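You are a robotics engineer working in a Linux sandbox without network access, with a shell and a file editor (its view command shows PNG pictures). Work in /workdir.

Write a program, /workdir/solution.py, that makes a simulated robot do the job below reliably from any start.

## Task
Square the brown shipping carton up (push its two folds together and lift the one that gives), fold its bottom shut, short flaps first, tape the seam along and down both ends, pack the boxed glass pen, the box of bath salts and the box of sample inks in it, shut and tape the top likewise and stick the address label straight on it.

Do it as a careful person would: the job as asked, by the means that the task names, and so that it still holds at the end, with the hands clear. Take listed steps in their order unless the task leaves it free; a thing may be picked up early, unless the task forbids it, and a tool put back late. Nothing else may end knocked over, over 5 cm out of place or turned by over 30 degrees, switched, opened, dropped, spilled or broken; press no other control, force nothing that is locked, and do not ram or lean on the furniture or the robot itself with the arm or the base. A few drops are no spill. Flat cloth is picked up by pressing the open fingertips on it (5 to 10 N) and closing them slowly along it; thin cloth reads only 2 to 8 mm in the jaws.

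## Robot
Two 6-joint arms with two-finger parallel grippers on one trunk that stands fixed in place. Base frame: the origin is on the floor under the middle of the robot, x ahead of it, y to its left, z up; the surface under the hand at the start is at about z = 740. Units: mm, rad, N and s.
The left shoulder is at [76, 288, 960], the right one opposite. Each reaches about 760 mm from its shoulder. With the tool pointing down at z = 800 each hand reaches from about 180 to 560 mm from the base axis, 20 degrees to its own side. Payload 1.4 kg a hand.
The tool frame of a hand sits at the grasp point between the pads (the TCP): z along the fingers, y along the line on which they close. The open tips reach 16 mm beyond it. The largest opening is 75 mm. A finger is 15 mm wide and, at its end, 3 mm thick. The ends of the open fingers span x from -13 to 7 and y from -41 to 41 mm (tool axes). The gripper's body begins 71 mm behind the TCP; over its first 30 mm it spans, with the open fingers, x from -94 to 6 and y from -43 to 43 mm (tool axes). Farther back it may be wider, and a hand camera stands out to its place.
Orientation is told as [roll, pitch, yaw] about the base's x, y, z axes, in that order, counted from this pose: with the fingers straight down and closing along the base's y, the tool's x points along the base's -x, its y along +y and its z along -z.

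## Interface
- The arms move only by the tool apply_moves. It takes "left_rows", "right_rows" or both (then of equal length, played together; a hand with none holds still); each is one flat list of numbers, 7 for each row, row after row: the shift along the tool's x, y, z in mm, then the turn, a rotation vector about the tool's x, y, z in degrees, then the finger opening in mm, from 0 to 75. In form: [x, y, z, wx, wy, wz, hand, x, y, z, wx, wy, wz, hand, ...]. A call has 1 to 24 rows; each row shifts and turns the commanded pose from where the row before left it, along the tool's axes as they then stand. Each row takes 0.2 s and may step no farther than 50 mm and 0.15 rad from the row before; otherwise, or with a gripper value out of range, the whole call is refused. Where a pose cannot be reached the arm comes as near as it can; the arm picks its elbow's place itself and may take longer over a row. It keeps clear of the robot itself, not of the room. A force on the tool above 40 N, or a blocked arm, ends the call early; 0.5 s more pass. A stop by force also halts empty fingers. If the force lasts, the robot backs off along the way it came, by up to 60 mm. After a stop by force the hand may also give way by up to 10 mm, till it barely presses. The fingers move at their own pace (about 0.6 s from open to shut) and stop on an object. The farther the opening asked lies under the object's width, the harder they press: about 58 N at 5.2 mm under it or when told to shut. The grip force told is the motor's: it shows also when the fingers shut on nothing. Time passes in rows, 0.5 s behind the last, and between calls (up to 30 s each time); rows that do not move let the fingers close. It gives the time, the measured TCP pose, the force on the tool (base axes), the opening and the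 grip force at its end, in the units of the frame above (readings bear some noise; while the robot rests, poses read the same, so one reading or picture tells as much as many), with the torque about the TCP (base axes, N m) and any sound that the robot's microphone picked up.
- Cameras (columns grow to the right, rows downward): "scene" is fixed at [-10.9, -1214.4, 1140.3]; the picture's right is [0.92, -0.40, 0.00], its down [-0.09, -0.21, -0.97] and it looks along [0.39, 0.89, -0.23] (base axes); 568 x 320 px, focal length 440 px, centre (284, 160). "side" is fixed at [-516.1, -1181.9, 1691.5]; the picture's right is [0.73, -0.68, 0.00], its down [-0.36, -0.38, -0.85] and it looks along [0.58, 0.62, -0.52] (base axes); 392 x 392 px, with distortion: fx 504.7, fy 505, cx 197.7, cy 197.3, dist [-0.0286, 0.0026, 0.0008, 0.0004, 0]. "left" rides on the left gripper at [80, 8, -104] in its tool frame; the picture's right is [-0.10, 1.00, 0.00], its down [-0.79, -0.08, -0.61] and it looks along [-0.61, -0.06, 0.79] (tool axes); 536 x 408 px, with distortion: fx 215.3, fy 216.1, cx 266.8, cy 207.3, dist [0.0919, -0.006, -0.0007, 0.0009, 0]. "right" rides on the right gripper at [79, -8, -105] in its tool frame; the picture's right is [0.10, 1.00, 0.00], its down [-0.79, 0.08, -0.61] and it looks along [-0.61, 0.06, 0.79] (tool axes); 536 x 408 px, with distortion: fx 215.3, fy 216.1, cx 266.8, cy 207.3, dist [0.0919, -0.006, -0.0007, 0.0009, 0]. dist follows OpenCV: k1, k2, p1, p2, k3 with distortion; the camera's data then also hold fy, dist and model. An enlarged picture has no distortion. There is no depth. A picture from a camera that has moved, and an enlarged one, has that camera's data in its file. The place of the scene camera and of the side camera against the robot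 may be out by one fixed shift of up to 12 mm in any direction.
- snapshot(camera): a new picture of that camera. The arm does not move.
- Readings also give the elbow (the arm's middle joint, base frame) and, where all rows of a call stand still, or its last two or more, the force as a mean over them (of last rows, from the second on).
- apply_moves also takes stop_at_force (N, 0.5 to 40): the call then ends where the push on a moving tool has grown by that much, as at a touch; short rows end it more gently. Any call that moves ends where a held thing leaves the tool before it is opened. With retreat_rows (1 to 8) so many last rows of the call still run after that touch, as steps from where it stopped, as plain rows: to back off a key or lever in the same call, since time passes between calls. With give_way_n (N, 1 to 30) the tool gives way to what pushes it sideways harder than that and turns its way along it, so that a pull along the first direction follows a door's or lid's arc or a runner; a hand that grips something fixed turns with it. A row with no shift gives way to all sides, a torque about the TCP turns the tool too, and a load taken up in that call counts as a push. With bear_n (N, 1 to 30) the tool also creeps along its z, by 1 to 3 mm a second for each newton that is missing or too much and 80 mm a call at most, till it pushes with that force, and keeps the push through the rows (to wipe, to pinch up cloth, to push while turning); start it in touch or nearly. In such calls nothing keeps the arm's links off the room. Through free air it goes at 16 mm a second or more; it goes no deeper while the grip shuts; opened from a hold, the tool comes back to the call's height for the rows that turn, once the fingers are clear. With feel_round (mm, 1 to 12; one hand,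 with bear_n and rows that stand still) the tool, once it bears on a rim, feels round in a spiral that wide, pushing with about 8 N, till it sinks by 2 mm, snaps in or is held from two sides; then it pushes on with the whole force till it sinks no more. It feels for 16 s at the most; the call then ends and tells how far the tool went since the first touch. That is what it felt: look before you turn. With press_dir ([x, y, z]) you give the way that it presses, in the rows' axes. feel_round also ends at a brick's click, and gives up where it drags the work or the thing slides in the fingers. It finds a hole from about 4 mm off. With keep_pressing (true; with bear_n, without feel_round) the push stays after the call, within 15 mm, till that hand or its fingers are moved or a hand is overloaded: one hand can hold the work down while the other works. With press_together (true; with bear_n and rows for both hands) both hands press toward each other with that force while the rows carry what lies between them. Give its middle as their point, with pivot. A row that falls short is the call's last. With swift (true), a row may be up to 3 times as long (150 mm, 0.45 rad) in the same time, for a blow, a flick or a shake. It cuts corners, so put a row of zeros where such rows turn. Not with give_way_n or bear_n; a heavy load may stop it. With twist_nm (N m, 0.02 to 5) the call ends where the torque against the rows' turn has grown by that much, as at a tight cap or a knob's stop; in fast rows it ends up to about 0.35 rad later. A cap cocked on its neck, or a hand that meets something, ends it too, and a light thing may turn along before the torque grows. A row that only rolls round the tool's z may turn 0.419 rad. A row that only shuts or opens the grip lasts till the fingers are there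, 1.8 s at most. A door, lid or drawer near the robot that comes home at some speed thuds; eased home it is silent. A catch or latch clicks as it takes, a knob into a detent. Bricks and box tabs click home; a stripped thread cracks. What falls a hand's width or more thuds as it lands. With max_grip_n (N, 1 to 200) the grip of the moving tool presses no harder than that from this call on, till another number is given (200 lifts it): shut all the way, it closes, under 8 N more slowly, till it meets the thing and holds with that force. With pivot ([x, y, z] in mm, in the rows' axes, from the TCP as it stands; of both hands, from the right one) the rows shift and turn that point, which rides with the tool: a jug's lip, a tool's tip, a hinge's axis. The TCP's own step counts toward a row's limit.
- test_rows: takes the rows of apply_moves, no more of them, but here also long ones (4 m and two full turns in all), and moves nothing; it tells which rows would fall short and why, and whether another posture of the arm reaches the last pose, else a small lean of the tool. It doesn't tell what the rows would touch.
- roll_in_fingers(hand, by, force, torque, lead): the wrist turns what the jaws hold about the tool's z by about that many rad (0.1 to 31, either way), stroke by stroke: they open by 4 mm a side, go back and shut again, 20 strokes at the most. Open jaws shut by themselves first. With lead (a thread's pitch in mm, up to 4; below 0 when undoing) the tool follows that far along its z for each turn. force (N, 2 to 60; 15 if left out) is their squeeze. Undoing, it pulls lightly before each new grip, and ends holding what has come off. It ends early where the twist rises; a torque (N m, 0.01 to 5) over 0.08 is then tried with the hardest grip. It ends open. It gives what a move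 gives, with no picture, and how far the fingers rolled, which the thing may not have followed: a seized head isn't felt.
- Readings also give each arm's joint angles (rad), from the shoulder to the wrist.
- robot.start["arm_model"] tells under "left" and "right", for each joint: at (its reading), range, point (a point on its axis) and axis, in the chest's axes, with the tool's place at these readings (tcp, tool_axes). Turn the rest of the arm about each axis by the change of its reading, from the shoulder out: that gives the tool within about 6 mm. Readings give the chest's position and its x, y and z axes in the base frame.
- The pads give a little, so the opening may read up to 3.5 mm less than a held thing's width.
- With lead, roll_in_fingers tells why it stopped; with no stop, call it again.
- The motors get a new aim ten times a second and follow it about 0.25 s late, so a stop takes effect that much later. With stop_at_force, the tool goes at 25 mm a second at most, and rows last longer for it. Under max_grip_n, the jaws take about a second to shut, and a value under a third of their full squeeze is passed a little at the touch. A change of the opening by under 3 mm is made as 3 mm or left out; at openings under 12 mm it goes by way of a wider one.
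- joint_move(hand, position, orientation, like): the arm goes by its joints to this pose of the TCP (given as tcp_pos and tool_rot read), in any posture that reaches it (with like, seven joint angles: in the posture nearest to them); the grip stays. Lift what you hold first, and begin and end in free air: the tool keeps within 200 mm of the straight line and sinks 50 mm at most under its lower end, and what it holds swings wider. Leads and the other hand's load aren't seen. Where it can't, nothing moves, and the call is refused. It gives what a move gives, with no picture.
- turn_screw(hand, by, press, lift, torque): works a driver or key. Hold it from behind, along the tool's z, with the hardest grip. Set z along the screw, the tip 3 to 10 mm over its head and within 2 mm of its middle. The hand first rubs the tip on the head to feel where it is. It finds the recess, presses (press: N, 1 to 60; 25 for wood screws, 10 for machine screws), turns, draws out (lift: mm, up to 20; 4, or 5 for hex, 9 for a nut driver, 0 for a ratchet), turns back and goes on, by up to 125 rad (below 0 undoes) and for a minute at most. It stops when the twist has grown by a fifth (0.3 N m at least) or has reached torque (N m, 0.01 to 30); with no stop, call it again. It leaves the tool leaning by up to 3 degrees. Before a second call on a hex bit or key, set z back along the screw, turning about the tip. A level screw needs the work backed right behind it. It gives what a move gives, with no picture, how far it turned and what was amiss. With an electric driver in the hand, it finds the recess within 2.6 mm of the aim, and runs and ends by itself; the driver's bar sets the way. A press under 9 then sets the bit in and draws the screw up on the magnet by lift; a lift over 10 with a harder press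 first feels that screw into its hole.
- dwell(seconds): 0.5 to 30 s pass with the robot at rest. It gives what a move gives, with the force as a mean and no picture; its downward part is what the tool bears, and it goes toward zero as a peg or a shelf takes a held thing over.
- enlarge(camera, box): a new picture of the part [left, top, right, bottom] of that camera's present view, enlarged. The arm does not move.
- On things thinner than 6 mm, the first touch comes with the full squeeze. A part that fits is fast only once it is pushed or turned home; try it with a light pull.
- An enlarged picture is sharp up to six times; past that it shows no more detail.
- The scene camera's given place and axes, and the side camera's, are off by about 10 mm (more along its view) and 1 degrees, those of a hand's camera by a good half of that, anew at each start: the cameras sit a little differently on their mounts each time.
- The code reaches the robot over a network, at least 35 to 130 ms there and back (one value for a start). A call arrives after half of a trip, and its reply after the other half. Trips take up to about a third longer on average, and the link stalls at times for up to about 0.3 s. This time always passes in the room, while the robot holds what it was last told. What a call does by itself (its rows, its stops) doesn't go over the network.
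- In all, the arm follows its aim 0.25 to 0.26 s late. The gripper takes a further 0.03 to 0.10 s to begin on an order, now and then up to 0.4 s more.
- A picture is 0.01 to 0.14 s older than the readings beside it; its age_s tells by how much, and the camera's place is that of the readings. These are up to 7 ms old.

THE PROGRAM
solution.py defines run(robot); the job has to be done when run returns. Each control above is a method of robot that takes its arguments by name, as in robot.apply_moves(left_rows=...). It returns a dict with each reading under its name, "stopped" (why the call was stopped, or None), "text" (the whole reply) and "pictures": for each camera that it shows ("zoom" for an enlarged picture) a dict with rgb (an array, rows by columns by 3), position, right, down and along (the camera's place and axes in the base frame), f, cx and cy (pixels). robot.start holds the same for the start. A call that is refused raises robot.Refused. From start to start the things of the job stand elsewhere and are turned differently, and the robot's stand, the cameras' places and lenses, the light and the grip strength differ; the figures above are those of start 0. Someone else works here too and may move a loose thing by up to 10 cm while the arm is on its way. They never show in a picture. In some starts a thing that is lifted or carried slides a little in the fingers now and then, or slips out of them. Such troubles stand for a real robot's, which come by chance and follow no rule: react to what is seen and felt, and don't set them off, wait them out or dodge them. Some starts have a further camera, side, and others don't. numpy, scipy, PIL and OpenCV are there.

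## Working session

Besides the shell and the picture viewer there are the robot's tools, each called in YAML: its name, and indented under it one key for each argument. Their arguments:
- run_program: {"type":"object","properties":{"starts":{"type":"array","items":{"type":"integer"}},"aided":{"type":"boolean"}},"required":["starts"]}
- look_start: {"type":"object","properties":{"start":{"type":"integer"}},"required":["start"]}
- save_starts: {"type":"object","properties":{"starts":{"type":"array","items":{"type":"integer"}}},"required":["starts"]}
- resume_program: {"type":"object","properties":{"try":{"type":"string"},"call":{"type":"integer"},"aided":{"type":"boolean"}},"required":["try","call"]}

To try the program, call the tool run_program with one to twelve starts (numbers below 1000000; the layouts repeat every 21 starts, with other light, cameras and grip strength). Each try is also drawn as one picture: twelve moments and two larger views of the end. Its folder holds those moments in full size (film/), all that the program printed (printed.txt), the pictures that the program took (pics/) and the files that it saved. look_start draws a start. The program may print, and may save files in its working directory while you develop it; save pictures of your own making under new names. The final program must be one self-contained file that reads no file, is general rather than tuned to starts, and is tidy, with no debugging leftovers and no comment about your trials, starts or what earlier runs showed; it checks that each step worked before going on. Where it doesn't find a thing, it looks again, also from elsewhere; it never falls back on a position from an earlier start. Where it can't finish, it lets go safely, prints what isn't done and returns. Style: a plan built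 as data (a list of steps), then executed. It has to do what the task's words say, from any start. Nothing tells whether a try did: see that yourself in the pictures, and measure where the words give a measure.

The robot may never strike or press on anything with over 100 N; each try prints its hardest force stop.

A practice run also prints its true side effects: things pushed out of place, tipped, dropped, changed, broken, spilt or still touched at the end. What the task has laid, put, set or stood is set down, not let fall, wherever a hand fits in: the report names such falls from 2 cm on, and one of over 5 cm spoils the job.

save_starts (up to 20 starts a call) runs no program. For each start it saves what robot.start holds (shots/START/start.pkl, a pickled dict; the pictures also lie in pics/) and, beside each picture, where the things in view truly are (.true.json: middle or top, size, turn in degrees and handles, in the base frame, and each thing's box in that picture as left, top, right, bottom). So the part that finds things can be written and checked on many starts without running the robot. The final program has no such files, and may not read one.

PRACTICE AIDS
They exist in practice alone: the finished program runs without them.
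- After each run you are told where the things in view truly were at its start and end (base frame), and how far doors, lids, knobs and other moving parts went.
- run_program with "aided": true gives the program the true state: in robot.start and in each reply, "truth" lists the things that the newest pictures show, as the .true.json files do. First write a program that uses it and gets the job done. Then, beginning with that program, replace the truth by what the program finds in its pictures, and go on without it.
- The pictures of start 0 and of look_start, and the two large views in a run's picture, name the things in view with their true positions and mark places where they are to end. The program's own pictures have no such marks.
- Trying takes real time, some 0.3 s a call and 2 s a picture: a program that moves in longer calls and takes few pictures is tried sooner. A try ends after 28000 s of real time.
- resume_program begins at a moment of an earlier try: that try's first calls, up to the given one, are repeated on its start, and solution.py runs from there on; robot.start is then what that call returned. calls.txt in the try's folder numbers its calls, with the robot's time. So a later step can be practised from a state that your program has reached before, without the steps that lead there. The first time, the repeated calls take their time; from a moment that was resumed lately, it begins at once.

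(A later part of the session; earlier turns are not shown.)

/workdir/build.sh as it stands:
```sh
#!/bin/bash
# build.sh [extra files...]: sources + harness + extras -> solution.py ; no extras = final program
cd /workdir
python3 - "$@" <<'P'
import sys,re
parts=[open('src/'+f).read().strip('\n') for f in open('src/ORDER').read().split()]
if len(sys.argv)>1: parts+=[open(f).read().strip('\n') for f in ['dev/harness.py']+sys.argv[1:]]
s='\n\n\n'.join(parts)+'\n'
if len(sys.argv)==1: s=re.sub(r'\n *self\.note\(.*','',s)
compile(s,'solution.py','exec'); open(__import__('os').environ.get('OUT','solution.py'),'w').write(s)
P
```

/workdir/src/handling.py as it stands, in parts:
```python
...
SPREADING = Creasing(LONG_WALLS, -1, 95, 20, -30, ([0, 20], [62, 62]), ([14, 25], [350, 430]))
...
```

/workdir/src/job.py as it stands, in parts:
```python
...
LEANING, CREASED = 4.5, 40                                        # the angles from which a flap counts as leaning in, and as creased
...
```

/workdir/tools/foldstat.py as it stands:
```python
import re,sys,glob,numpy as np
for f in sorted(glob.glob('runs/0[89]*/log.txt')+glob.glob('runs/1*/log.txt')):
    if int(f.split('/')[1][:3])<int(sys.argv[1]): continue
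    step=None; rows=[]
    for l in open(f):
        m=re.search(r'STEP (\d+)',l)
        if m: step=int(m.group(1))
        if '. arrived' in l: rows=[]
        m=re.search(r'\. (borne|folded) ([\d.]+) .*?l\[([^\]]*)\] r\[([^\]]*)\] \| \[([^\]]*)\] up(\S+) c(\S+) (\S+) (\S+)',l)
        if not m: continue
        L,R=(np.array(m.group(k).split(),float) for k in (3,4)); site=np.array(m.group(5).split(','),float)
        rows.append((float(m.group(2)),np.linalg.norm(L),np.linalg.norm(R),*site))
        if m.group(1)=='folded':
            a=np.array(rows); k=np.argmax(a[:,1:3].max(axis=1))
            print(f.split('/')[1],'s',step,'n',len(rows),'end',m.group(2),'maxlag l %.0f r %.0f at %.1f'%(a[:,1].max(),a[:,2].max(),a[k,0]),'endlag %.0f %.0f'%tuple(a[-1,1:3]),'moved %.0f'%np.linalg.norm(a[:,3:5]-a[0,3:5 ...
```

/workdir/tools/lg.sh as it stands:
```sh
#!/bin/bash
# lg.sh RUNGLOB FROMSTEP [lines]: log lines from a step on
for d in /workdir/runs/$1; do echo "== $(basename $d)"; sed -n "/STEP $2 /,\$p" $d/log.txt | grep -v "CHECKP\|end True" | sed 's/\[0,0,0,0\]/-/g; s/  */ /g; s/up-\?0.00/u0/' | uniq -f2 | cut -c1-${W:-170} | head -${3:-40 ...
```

```bash
cd /workdir
ls runs | tail -3; W=230 tools/lg.sh $(ls runs | tail -1) 17 80
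```

```text
101_start124
101_start99
102_start107
== 102_start107
744 0s STEP 17 fold the short flaps of the top
748 1257s seen [429.8, -178.7, 3.2] up1.00 c90.1 [90,90,90,90] [5,1,0,1] cpu1
748 1257s true [428.1, -178.7, 4.2] up1.00 c90.0 [90,90,90,90] [4,0,0,0] 
754 1265s . arrived l[-0.6 0.4 -1.2] r[0.7 0.5 1.8] | [428.1, -178.6, 4.2] up1.00 c90.0 [90,90,90,90] [4,0,0,0]
755 1266s . borne 0.0 [0.0, 0.0, 0.0] [0.0, 0.0, 0.0] l[-1. 0.5 -0. ] r[-0.4 0.7 -1.3] | [428.1, -178.6, 4.2] up1.00 c90.0 [90,90,90,90] [4,0,0,0]
756 1267s . borne 0.5 [2.8, 0.2, -0.4] [-2.7, -0.2, -0.4] l[ 3.9 3.6 -2.3] r[-3.8 1.3 -0.7] | [429.4, -178.4, 3.7] up1.00 c90.0 [90,90,90,90] [-4,0,-4,0]
757 1268s . borne 1.0 [5.2, 0.3, -0.7] [-5.0, -0.3, -0.7] l[ 6.3 2.8 -0.6] r[-5.8 0.8 1.4] | [429.4, -178.4, 3.7] up1.00 c90.0 [90,90,90,90] [-12,0,-12,0]
758 1269s . borne 1.5 [4.8, 0.3, -1.2] [-4.7, -0.3, -1.2] l[-1.4 1.7 -5.8] r[ 2. 1.4 -2. ] | [429.4, -178.4, 3.7] up1.00 c90.0 [90,90,90,90] [-13,0,-12,0]
759 1270s . borne 2.0 [5.2, 0.3, -1.7] [-5.2, -0.3, -1.9] l[ -9.4 0.1 -12.4] r[ 5.1 1.8 -1.8] | [429.4, -178.4, 3.7] up1.00 c90.0 [90,90,90,90] [-13,0,-15,0]
760 1271s . borne 2.0 [5.9, 0.3, -1.2] [-5.7, -0.3, -2.0] l[-5.7 -0.9 -7. ] r[ 4.6 1.8 -2. ] | [429.4, -178.4, 3.7] up1.00 c90.0 [90,90,90,90] [-15,0,-15,0]
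761 1272s . borne 2.0 [6.3, 0.4, -1.0] [-6.1, -0.3, -2.0] l[-1.3 -3. -0.7] r[ 3.9 2.3 -1.9] | [429.4, -178.4, 3.7] up1.00 c90.0 [90,90,90,90] [-18,0,-16,0]
762 1273s . borne 2.0 [6.4, 0.4, -1.1] [-6.5, -0.4, -2.1] l[ 0.4 -1.8 0.1] r[ 1.4 2.7 -1.7] | [429.4, -178.4, 3.7] up1.00 c90.0 [90,90,90,90] [-19,0,-18,0]
764 1277s . borne 2.0 [6.4, 0.4, -1.1] [-6.6, -0.4, -2.2] l[ 2.4 -0.1 -0.8] r[-1.1 2.3 -1.4] | [429.4, -178.4, 3.7] up1.00 c90.0 [90,90,90,90] [-20,0,-20,0]
766 1280s . borne 2.0 [6.1, 0.3, -1.0] [-6.4, -0.4, -2.1] l[ 5.6 1.6 -0.1] r[-4.9 1.6 -0.9] | [429.4, -178.4, 3.7] up1.00 c90.0 [90,90,90,90] [-23,0,-24,0]
767 1281s . borne 2.0 [5.6, 0.3, -0.8] [-5.9, -0.3, -1.9] l[ 7. -0.3 3.2] r[-4.9 1.6 -0.9] | [429.4, -178.4, 3.7] up1.00 c90.0 [90,90,90,90] [-24,0,-24,0]
768 1282s . borne 2.0 [4.9, 0.3, -0.7] [-5.4, -0.3, -1.7] l[ 6.5 -0.2 2.3] r[-5.3 1.9 -0.1] | [429.4, -178.4, 3.8] up1.00 c90.0 [90,90,90,90] [-24,0,-24,0]
769 1283s . borne 2.0 [4.4, 0.2, -0.6] [-4.8, -0.3, -1.5] l[ 7. -0.7 3. ] r[-5.3 1.9 -0. ] | [429.4, -178.4, 3.8] up1.00 c90.0 [90,90,90,90] [-24,0,-24,0]
771 1287s . borne 2.0 [3.7, 0.2, -0.5] [-4.3, -0.2, -1.3] l[ 6.8 -0.9 3. ] r[-4.6 2.3 0.2] | [429.4, -178.4, 3.8] up1.00 c90.0 [90,90,90,90] [-24,0,-24,0]
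772 1288s . borne 2.0 [3.1, 0.2, -0.4] [-3.8, -0.2, -1.2] l[ 6.7 -0.9 3.9] r[-4.6 2.3 0.2] | [429.4, -178.4, 3.7] up1.00 c90.0 [90,90,90,90] [-24,0,-23,0]
773 1289s . borne 2.0 [2.6, 0.1, -0.3] [-3.3, -0.2, -1.0] l[ 6.7 -0.9 3.9] r[-3.8 2.5 -0.1] | [429.4, -178.4, 3.7] up1.00 c90.0 [90,90,90,90] [-24,0,-23,0]
774 1290s . borne 2.0 [2.0, 0.1, -0.3] [-2.9, -0.2, -0.9] l[ 1.4 -1.5 0.8] r[-2.7 3.1 -0.1] | [429.4, -178.4, 3.7] up1.00 c90.0 [90,90,90,90] [-21,0,-22,0]
775 1292s . folded 2.0 l[ 1.1 -2.1 1.2] r[-2.2 3.2 0.2] | [429.4, -178.4, 3.7] up1.00 c90.0 [90,90,90,90] [-21,0,-21,0]
785 1302s seen [430.6, -178.4, 3.1] up1.00 c90.2 [90,90,90,90] [-10,1,-11,1] cpu1
785 1302s true [429.3, -178.4, 3.7] up1.00 c90.0 [90,90,90,90] [-11,0,-11,0] 
789 1312s . arrived l[-0.1 0.4 -1. ] r[-0.4 0.7 -0.8] | [429.3, -178.4, 3.7] up1.00 c90.0 [90,90,90,90] [-11,0,-11,0]
790 1313s . borne 0.0 [0.0, 0.0, 0.0] [0.0, 0.0, 0.0] l[-2.3 0.3 -2.8] r[ 0.4 0.3 -0.9] | [429.3, -178.5, 3.7] up1.00 c90.0 [90,90,90,90] [-11,2,-11,1]
791 1314s . borne 0.4 [0.1, -2.5, -0.8] [-0.1, 2.4, -0.7] l[-0.8 -1.5 -2.6] r[-0.9 2. -1.7] | [429.3, -178.5, 3.7] up1.00 c90.0 [90,90,90,90] [-11,9,-11,9]
792 1315s . borne 0.9 [0.3, -4.7, -1.4] [-0.2, 4.6, -1.4] l[-0.1 -1.4 -2.9] r[-1.4 4.1 -1.2] | [429.3, -178.5, 3.7] up1.00 c90.0 [90,90,90,90] [-11,18,-11,16]
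793 1316s . borne 1.4 [0.2, -4.6, -1.9] [-0.2, 4.4, -1.9] l[-1.1 -3.1 -1. ] r[-2.3 4. -2.2] | [429.3, -178.4, 3.7] up1.00 c90.0 [90,90,90,90] [-11,26,-11,24]
794 1317s . borne 1.8 [0.2, -3.7, -2.2] [-0.2, 3.6, -2.1] l[-1.6 -1.5 -1.2] r[-1.5 2.4 -1.1] | [429.3, -178.5, 3.7] up1.00 c90.0 [90,90,90,90] [-11,32,-11,30]
795 1318s . borne 2.2 [0.2, -3.1, -2.4] [-0.2, 3.0, -2.3] l[-2.3 -1.9 -1.7] r[-1.4 0.8 -0.3] | [429.3, -178.5, 3.7] up1.00 c90.0 [90,90,90,90] [-11,37,-11,37]
796 1319s . borne 2.7 [0.1, -2.4, -2.5] [-0.1, 2.6, -2.6] l[-2.5 -0.7 -0.8] r[-1.4 1.9 -0.1] | [429.4, -178.4, 3.7] up1.00 c90.0 [90,90,90,90] [-11,44,-11,43]
797 1320s . borne 3.2 [0.1, -2.0, -2.6] [-0.1, 2.1, -2.7] l[-2.5 0.7 2.4] r[-1.6 0.5 1.1] | [429.4, -178.5, 3.7] up1.00 c90.0 [90,90,90,90] [-11,49,-11,47]
798 1321s . borne 3.6 [0.1, -1.9, -3.2] [-0.1, 1.7, -2.9] l[-3.5 -1.2 0.9] r[-1.6 1.1 1. ] | [429.4, -178.5, 3.7] up1.00 c90.0 [90,90,90,90] [-11,57,-11,57]
799 1322s . borne 4.0 [0.1, -1.5, -3.4] [-0.1, 1.4, -3.1] l[-3.3 -2.2 -0.6] r[-2. 1.6 -0.4] | [429.4, -178.5, 3.7] up1.00 c90.0 [90,90,90,90] [-11,66,-11,66]
800 1323s . borne 4.5 [0.0, -0.9, -2.9] [-0.0, 0.8, -2.6] l[-3.8 -2.5 0.6] r[-1.8 1.4 0.9] | [429.4, -178.5, 3.7] up1.00 c90.0 [90,90,90,90] [-11,72,-11,72]
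801 1324s . borne 5.0 [0.0, -0.4, -2.6] [-0.0, 0.4, -2.4] l[-3.1 -1.9 0.2] r[-1.3 1.3 1.6] | [429.3, -178.5, 3.7] up1.00 c90.0 [90,90,90,90] [-11,80,-11,79]
802 1325s . borne 5.4 [0.0, -0.1, -2.3] [-0.0, 0.1, -2.4] l[-2.4 -3.1 1.3] r[-2. 2.7 0.3] | [429.3, -178.5, 3.7] up1.00 c90.0 [90,90,90,90] [-11,88,-11,86]
803 1326s . borne 5.9 [-0.0, 0.2, -2.3] [0.0, -0.2, -2.3] l[-2.5 -4.3 3. ] r[2.2 1.9 2.1] | [429.3, -178.5, 3.7] up1.00 c90.0 [90,90,90,90] [-11,93,-11,90]
804 1327s . borne 6.3 [-0.0, 0.6, -2.5] [0.0, -0.6, -2.5] l[-1.8 -6.2 6.5] r[1.4 1.2 1.8] | [429.3, -178.4, 3.7] up1.00 c90.0 [90,90,90,90] [-11,100,-11,93]
805 1328s . borne 6.3 [-0.0, 0.8, -3.1] [0.0, -0.7, -2.9] l[-2.1 -5.7 5.4] r[1. 0.4 0.1] | [429.3, -178.4, 3.7] up1.00 c90.0 [90,90,90,90] [-11,102,-11,94]
806 1329s . borne 6.3 [-0.0, 0.9, -3.7] [0.0, -0.7, -2.9] l[-2.2 -5.6 3.6] r[1.7 0.7 0.7] | [429.3, -178.4, 3.7] up1.00 c90.0 [90,90,90,90] [-11,102,-11,96]
807 1330s . borne 6.8 [-0.1, 1.5, -3.9] [0.1, -1.1, -2.9] l[-2. -5.7 0.1] r[ 1.3 0.2 -0.4] | [429.4, -178.5, 3.7] up1.00 c90.0 [90,90,90,90] [-11,109,-11,106]
808 1331s . borne 7.2 [-0.1, 2.2, -3.8] [0.1, -1.5, -2.7] l[ 1.5 1.5 -0.7] r[ 0.7 1.1 -0.6] | [429.3, -178.4, 3.7] up1.00 c90.0 [90,90,90,90] [-11,115,-11,117]
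809 1332s . borne 7.6 [-0.1, 2.6, -3.4] [0.1, -1.8, -2.5] l[-0. 2.3 0.5] r[ 1.2 2.5 -0.3] | [429.3, -178.4, 3.7] up1.00 c90.0 [90,90,90,90] [-11,121,-11,124]
810 1333s . borne 8.1 [-0.2, 2.9, -3.0] [0.1, -2.2, -2.4] l[-0.5 1.4 1.3] r[1.9 1.3 0.6] | [429.3, -178.4, 3.7] up1.00 c90.0 [90,90,90,90] [-11,127,-11,130]
811 1334s . borne 8.6 [-0.2, 3.3, -2.6] [0.1, -2.6, -2.1] l[ 0.8 -0.4 2.9] r[-0.4 0.7 -0.3] | [429.3, -178.4, 3.7] up1.00 c90.0 [90,90,90,90] [-11,136,-11,135]
812 1335s . borne 9.0 [-0.2, 3.7, -2.2] [0.2, -2.9, -1.8] l[ 1.7 -0.5 5.2] r[0.8 1.9 1.8] | [429.4, -178.5, 3.7] up1.00 c90.0 [90,90,90,90] [-11,141,-11,138]
813 1336s . borne 9.0 [-0.2, 3.8, -2.4] [0.2, -3.3, -2.0] l[2.9 0.6 5.2] r[-0.6 1.3 -0.2] | [429.3, -178.4, 3.7] up1.00 c90.0 [90,90,90,90] [-11,142,-11,140]
815 1339s . borne 9.0 [-0.2, 3.9, -2.7] [0.2, -3.4, -2.1] l[2.4 1. 4.5] r[-0.3 0.4 0.4] | [429.3, -178.5, 3.7] up1.00 c90.0 [90,90,90,90] [-11,144,-11,141]
817 1343s . borne 9.0 [-0.2, 3.9, -2.9] [0.2, -3.4, -2.2] l[1.1 2.5 2.8] r[-0.3 0.4 0.4] | [429.3, -178.5, 3.7] up1.00 c90.0 [90,90,90,90] [-11,144,-11,144]
819 1346s . borne 9.0 [-0.2, 3.8, -2.9] [0.2, -3.5, -2.2] l[1.1 2.5 2.8] r[-1.1 0.3 -0. ] | [429.3, -178.4, 3.7] up1.00 c90.0 [90,90,90,90] [-11,144,-11,144]
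820 1349s . folded 9.0 l[1.1 2.5 2.8] r[-1.1 0.3 -0. ] | [429.3, -178.4, 3.7] up1.00 c90.0 [90,90,90,90] [-11,144,-11,144]
830 1361s seen [430.9, -177.3, 3.2] up1.00 c90.2 [90,90,90,90] [-10,90,-11,88] cpu1
830 1361s true [429.3, -178.5, 3.7] up1.00 c90.0 [90,90,90,90] [-11,87,-11,87] 
830 1361s STEP 18 fold the long flaps of the top
837 1379s . arrived l[ 1. 1. -0.6] r[-2.7 0.5 -0.8] | [429.3, -178.5, 3.7] up1.00 c90.0 [90,90,90,90] [-11,87,-11,87]
838 1380s . borne 0.0 [0.0, 0.0, 0.0] [0.0, 0.0, 0.0] l[-1.9 0.1 -2.3] r[ 0.7 -0.7 -2.4] | [429.3, -178.4, 3.7] up1.00 c90.0 [90,90,90,90] [-11,87,-11,87]
839 1382s . borne 0.5 [0.0, -0.1, 0.0] [-0.0, 0.2, 0.0] l[ 0.1 2.5 -3.6] r[ 2.3 -4. -1.4] | [429.6, -178.5, 3.8] up1.00 c90.0 [90,90,90,90] [-11,87,-11,87]
840 1382s . borne 0.5 [0.1, -0.7, 0.0] [-0.1, 1.0, 0.0] l[-0.2 2.3 -2.4] r[ 2. -3. -2.] | [429.8, -178.3, 4.1] up1.00 c90.0 [90,90,90,90] [-11,87,-11,87]
841 1384s . borne 1.0 [0.3, -1.2, 0.0] [-0.4, 1.7, 0.0] l[0.7 0.4 0.3] r[ 0.7 -0.1 -2. ] | [441.0, -176.3, 11.1] up1.00 c90.0 [90,90,90,90] [-11,87,-11,87]
842 1384s . borne 1.5 [0.4, -1.2, 0.0] [-0.5, 1.7, 0.0] l[-0.5 0.1 -0.3] r[-0.8 0.1 -1.7] | [431.1, -178.5, 17.2] up1.00 c90.0 [90,90,90,90] [-11,87,-11,87]
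843 1385s . borne 2.0 [0.5, -1.2, 0.0] [-0.7, 1.6, 0.0] l[-1.8 -0.4 -2. ] r[-2.3 1.3 -1.7] | [422.2, -182.5, 23.0] up1.00 c90.0 [90,90,90,90] [-11,87,-11,87]
844 1386s . borne 2.5 [0.7, -1.3, 0.0] [-0.6, 1.2, 0.0] l[-2. 0.6 -0.1] r[-1.4 0.1 -2.2] | [416.7, -187.1, 27.4] up1.00 c90.0 [90,90,90,90] [-11,87,-11,87]
845 1387s . borne 3.0 [0.9, -1.5, 0.0] [-0.7, 1.0, 0.0] l[-0.2 -1.3 2.7] r[-1.2 -0.1 -2.8] | [412.6, -193.8, 33.0] up1.00 c90.0 [90,90,90,90] [-11,87,-11,87]
845 1387s . pushed l[-0.2 -1.3 2.7] r[-1.2 -0.1 -2.8] | [412.6, -193.8, 33.0] up1.00 c90.0 [90,90,90,90] [-11,87,-11,87]
850 1398s seen [411.9, -195.9, 33.4] up1.00 c91.1 [90,90,90,90] [-10,90,-10,88] cpu2
850 1398s true [412.7, -194.0, 33.1] up1.00 c90.0 [90,90,90,90] [-11,87,-11,87] 
856 1413s . arrived l[-0.9 -0.3 -0.5] r[ 0.4 -0.7 -0.9] | [412.7, -194.0, 33.1] up1.00 c90.0 [90,90,90,90] [-11,87,-11,87]
857 1414s . borne 0.0 [0.0, 0.0, 0.0] [0.0, 0.0, 0.0] l[ 2.4 -1.2 1.7] r[-0.5 1. -2.5] | [412.7, -194.0, 33.1] up1.00 c90.0 [90,90,90,90] [-9,87,-11,87]
858 1415s . borne 0.4 [-2.2, -1.5, 0.1] [2.2, 1.5, -0.3] l[ 0.6 -0.7 0.3] r[-0.2 -0.3 -3. ] | [412.7, -194.0, 33.1] up1.00 c90.0 [90,90,90,90] [-6,87,-4,87]
859 1417s . borne 0.9 [-4.4, -2.9, 0.2] [4.6, 3.0, -0.7] l[-0.6 -1.9 2.3] r[ 4. -1.3 -1.3] | [412.6, -194.0, 33.1] up1.00 c90.0 [90,90,90,90] [-2,87,6,87]
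860 1418s . borne 1.3 [-5.0, -3.3, 0.2] [3.9, 2.6, -1.1] l[-2.2 -2.8 1.9] r[-0.4 -0.3 -2.4] | [411.8, -194.5, 33.6] up1.00 c90.0 [90,90,90,90] [0,87,12,87]
861 1419s . borne 1.8 [-5.0, -3.3, 0.1] [4.2, 2.8, -1.8] l[-2. -2.7 1.9] r[-3.6 -0.8 -4.3] | [411.9, -194.5, 33.6] up1.00 c90.0 [90,90,90,90] [0,87,16,87]
862 1420s . borne 2.2 [-4.7, -3.1, 0.1] [5.3, 3.5, -2.9] l[-1.8 -2.8 2.4] r[-4.1 -1.6 -7.1] | [415.7, -192.2, 34.2] up1.00 c90.0 [90,90,90,90] [7,87,19,87]
863 1421s . borne 2.6 [-4.1, -2.7, 0.2] [5.8, 3.8, -3.4] l[-1.3 -2.1 3.6] r[-4.7 -2.3 -7.8] | [418.3, -190.9, 35.0] up1.00 c90.0 [90,90,90,90] [10,87,24,87]
864 1422s . borne 2.6 [-3.9, -2.6, 0.1] [6.1, 4.1, -2.7] l[-0.7 -2.4 5.9] r[-4.3 -1.8 -7.4] | [419.0, -190.3, 35.1] up1.00 c90.0 [90,90,90,90] [10,87,24,87]
865 1423s . borne 3.1 [-3.4, -2.2, -0.1] [6.2, 4.1, -2.9] l[ 3.5 -0.3 7.5] r[-0.8 -2.1 -4.2] | [424.2, -187.2, 36.3] up1.00 c90.0 [90,90,90,90] [11,87,27,87]
866 1424s . borne 3.5 [-3.0, -2.0, -0.5] [5.3, 3.5, -2.8] l[ 3.6 -0.8 7.1] r[-0.8 -0.7 -1.2] | [425.3, -186.6, 35.8] up1.00 c90.0 [90,90,90,90] [11,87,33,87]
867 1425s . borne 3.9 [-2.6, -1.7, -0.8] [4.9, 3.2, -3.5] l[ 4.4 -1.2 8.8] r[-0.2 -0.6 0.9] | [425.2, -186.6, 35.8] up1.00 c90.0 [90,90,90,90] [10,87,41,87]
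```

```bash
cd /workdir; grep -H "PRINT\|BAD\|AID\|IMPATIENT\|FAILED\|leant\|reach\|STEP\|taped\|folded" runs/102_start107/log.txt | cut -c1-220; python3 tools/foldstat.py 102 | tail -10; cat tools/dr.sh
```

```text
runs/102_start107/log.txt:744 0s STEP 17 fold the short flaps of the top
runs/102_start107/log.txt:775 1292s   . folded 2.0 l[ 1.1 -2.1  1.2] r[-2.2  3.2  0.2] | [429.4, -178.4, 3.7] up1.00 c90.0 [90,90,90,90] [-21,0,-21,0]
runs/102_start107/log.txt:820 1349s   . folded 9.0 l[1.1 2.5 2.8] r[-1.1  0.3 -0. ] | [429.3, -178.4, 3.7] up1.00 c90.0 [90,90,90,90] [-11,144,-11,144]
runs/102_start107/log.txt:830 1361s STEP 18 fold the long flaps of the top
runs/102_start107/log.txt:897 1461s   . folded 14.0 l[ 2.1  0.8 -2. ] r[ 4.1  1.  -2.2] | [425.0, -186.6, 36.0] up1.00 c90.0 [90,90,90,90] [90,90,90,90]
runs/102_start107/log.txt:906 1473s STEP 19 tape the top
runs/102_start107/log.txt:985 1605s   taped True
runs/102_start107/log.txt:985 1605s PRINT stopped after step 19 @ run><lambda>>work
102_start107 s 17 n 18 end 2.0 maxlag l 16 r 6 at 2.0 endlag 3 4 moved 1 [90,90,90,90] [-21,0,-21,0]
102_start107 s 17 n 28 end 9.0 maxlag l 9 r 5 at 6.3 endlag 4 1 moved 0 [90,90,90,90] [-11,144,-11,144]
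102_start107 s 18 n 38 end 14.0 maxlag l 10 r 9 at 9.6 endlag 3 5 moved 15 [90,90,90,90] [90,90,90,90]
#!/bin/bash
# dr.sh N... : dry runs of the current sources, P at a time, short report
cd /workdir
OUT=/tmp/dry_solution.py ./build.sh dev/aid.py
printf "%s\n" "$@" | xargs -P ${P:-2} -I{} sh -c 'timeout 900 python3 tools/dry.py {} why > /tmp/dry_{}.txt 2>&1'
for n in "$@"; do echo "[$n] $(grep -o "sites .*" /tmp/dry/$n/log.txt | tr -d ' ')"; uniq /tmp/dry_$n.txt | tail -${T:-5} | cut -c1-170; done
```

View /workdir/runs/102_start107/film.png

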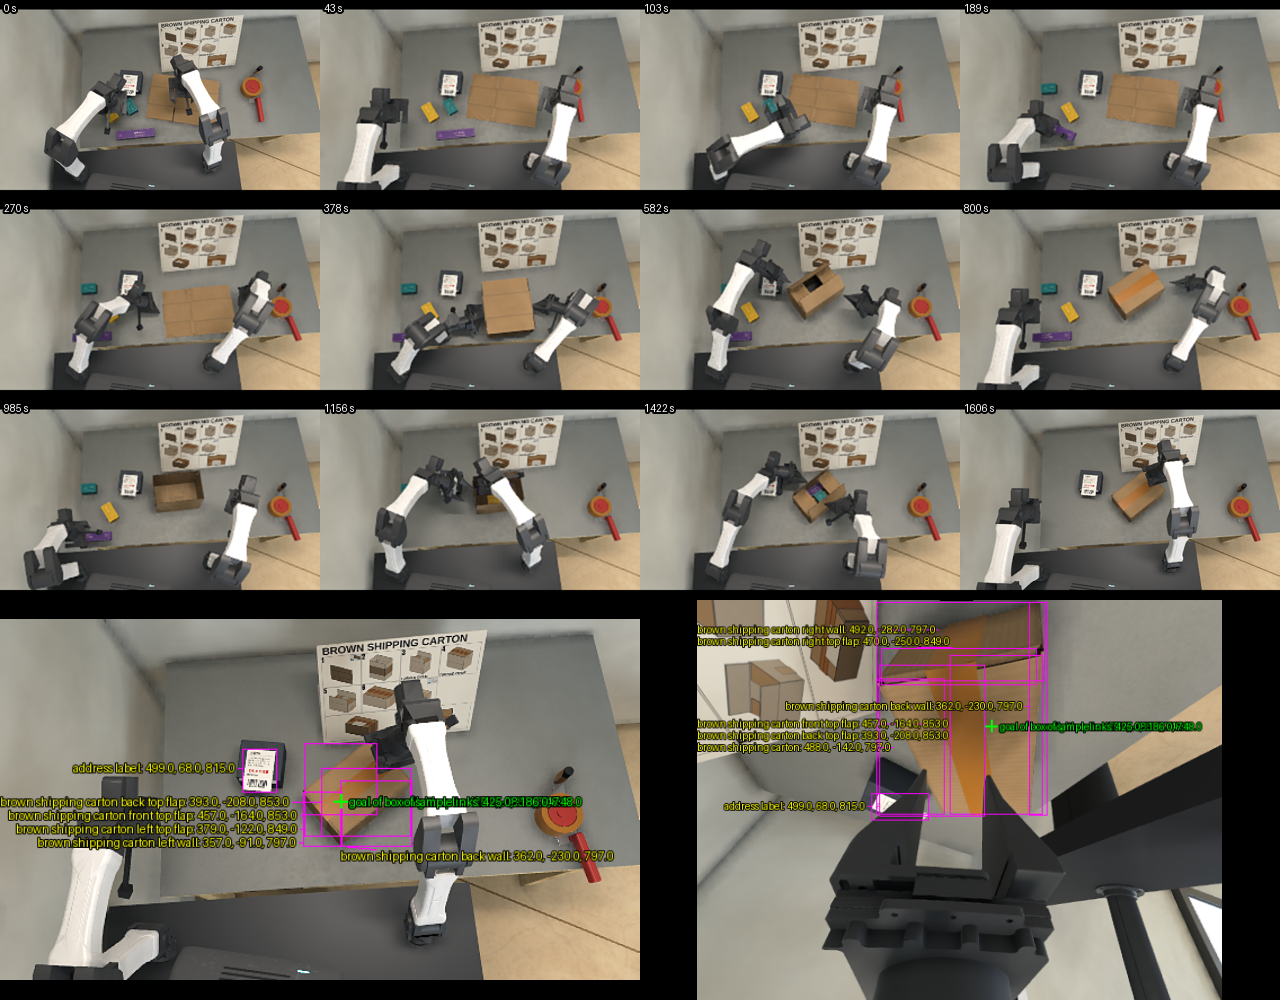

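```bash
cd /workdir && ./build.sh dev/aid.py && rm -rf src_old_103 && cp -r src src_old_103
```

```text
(no output)
```

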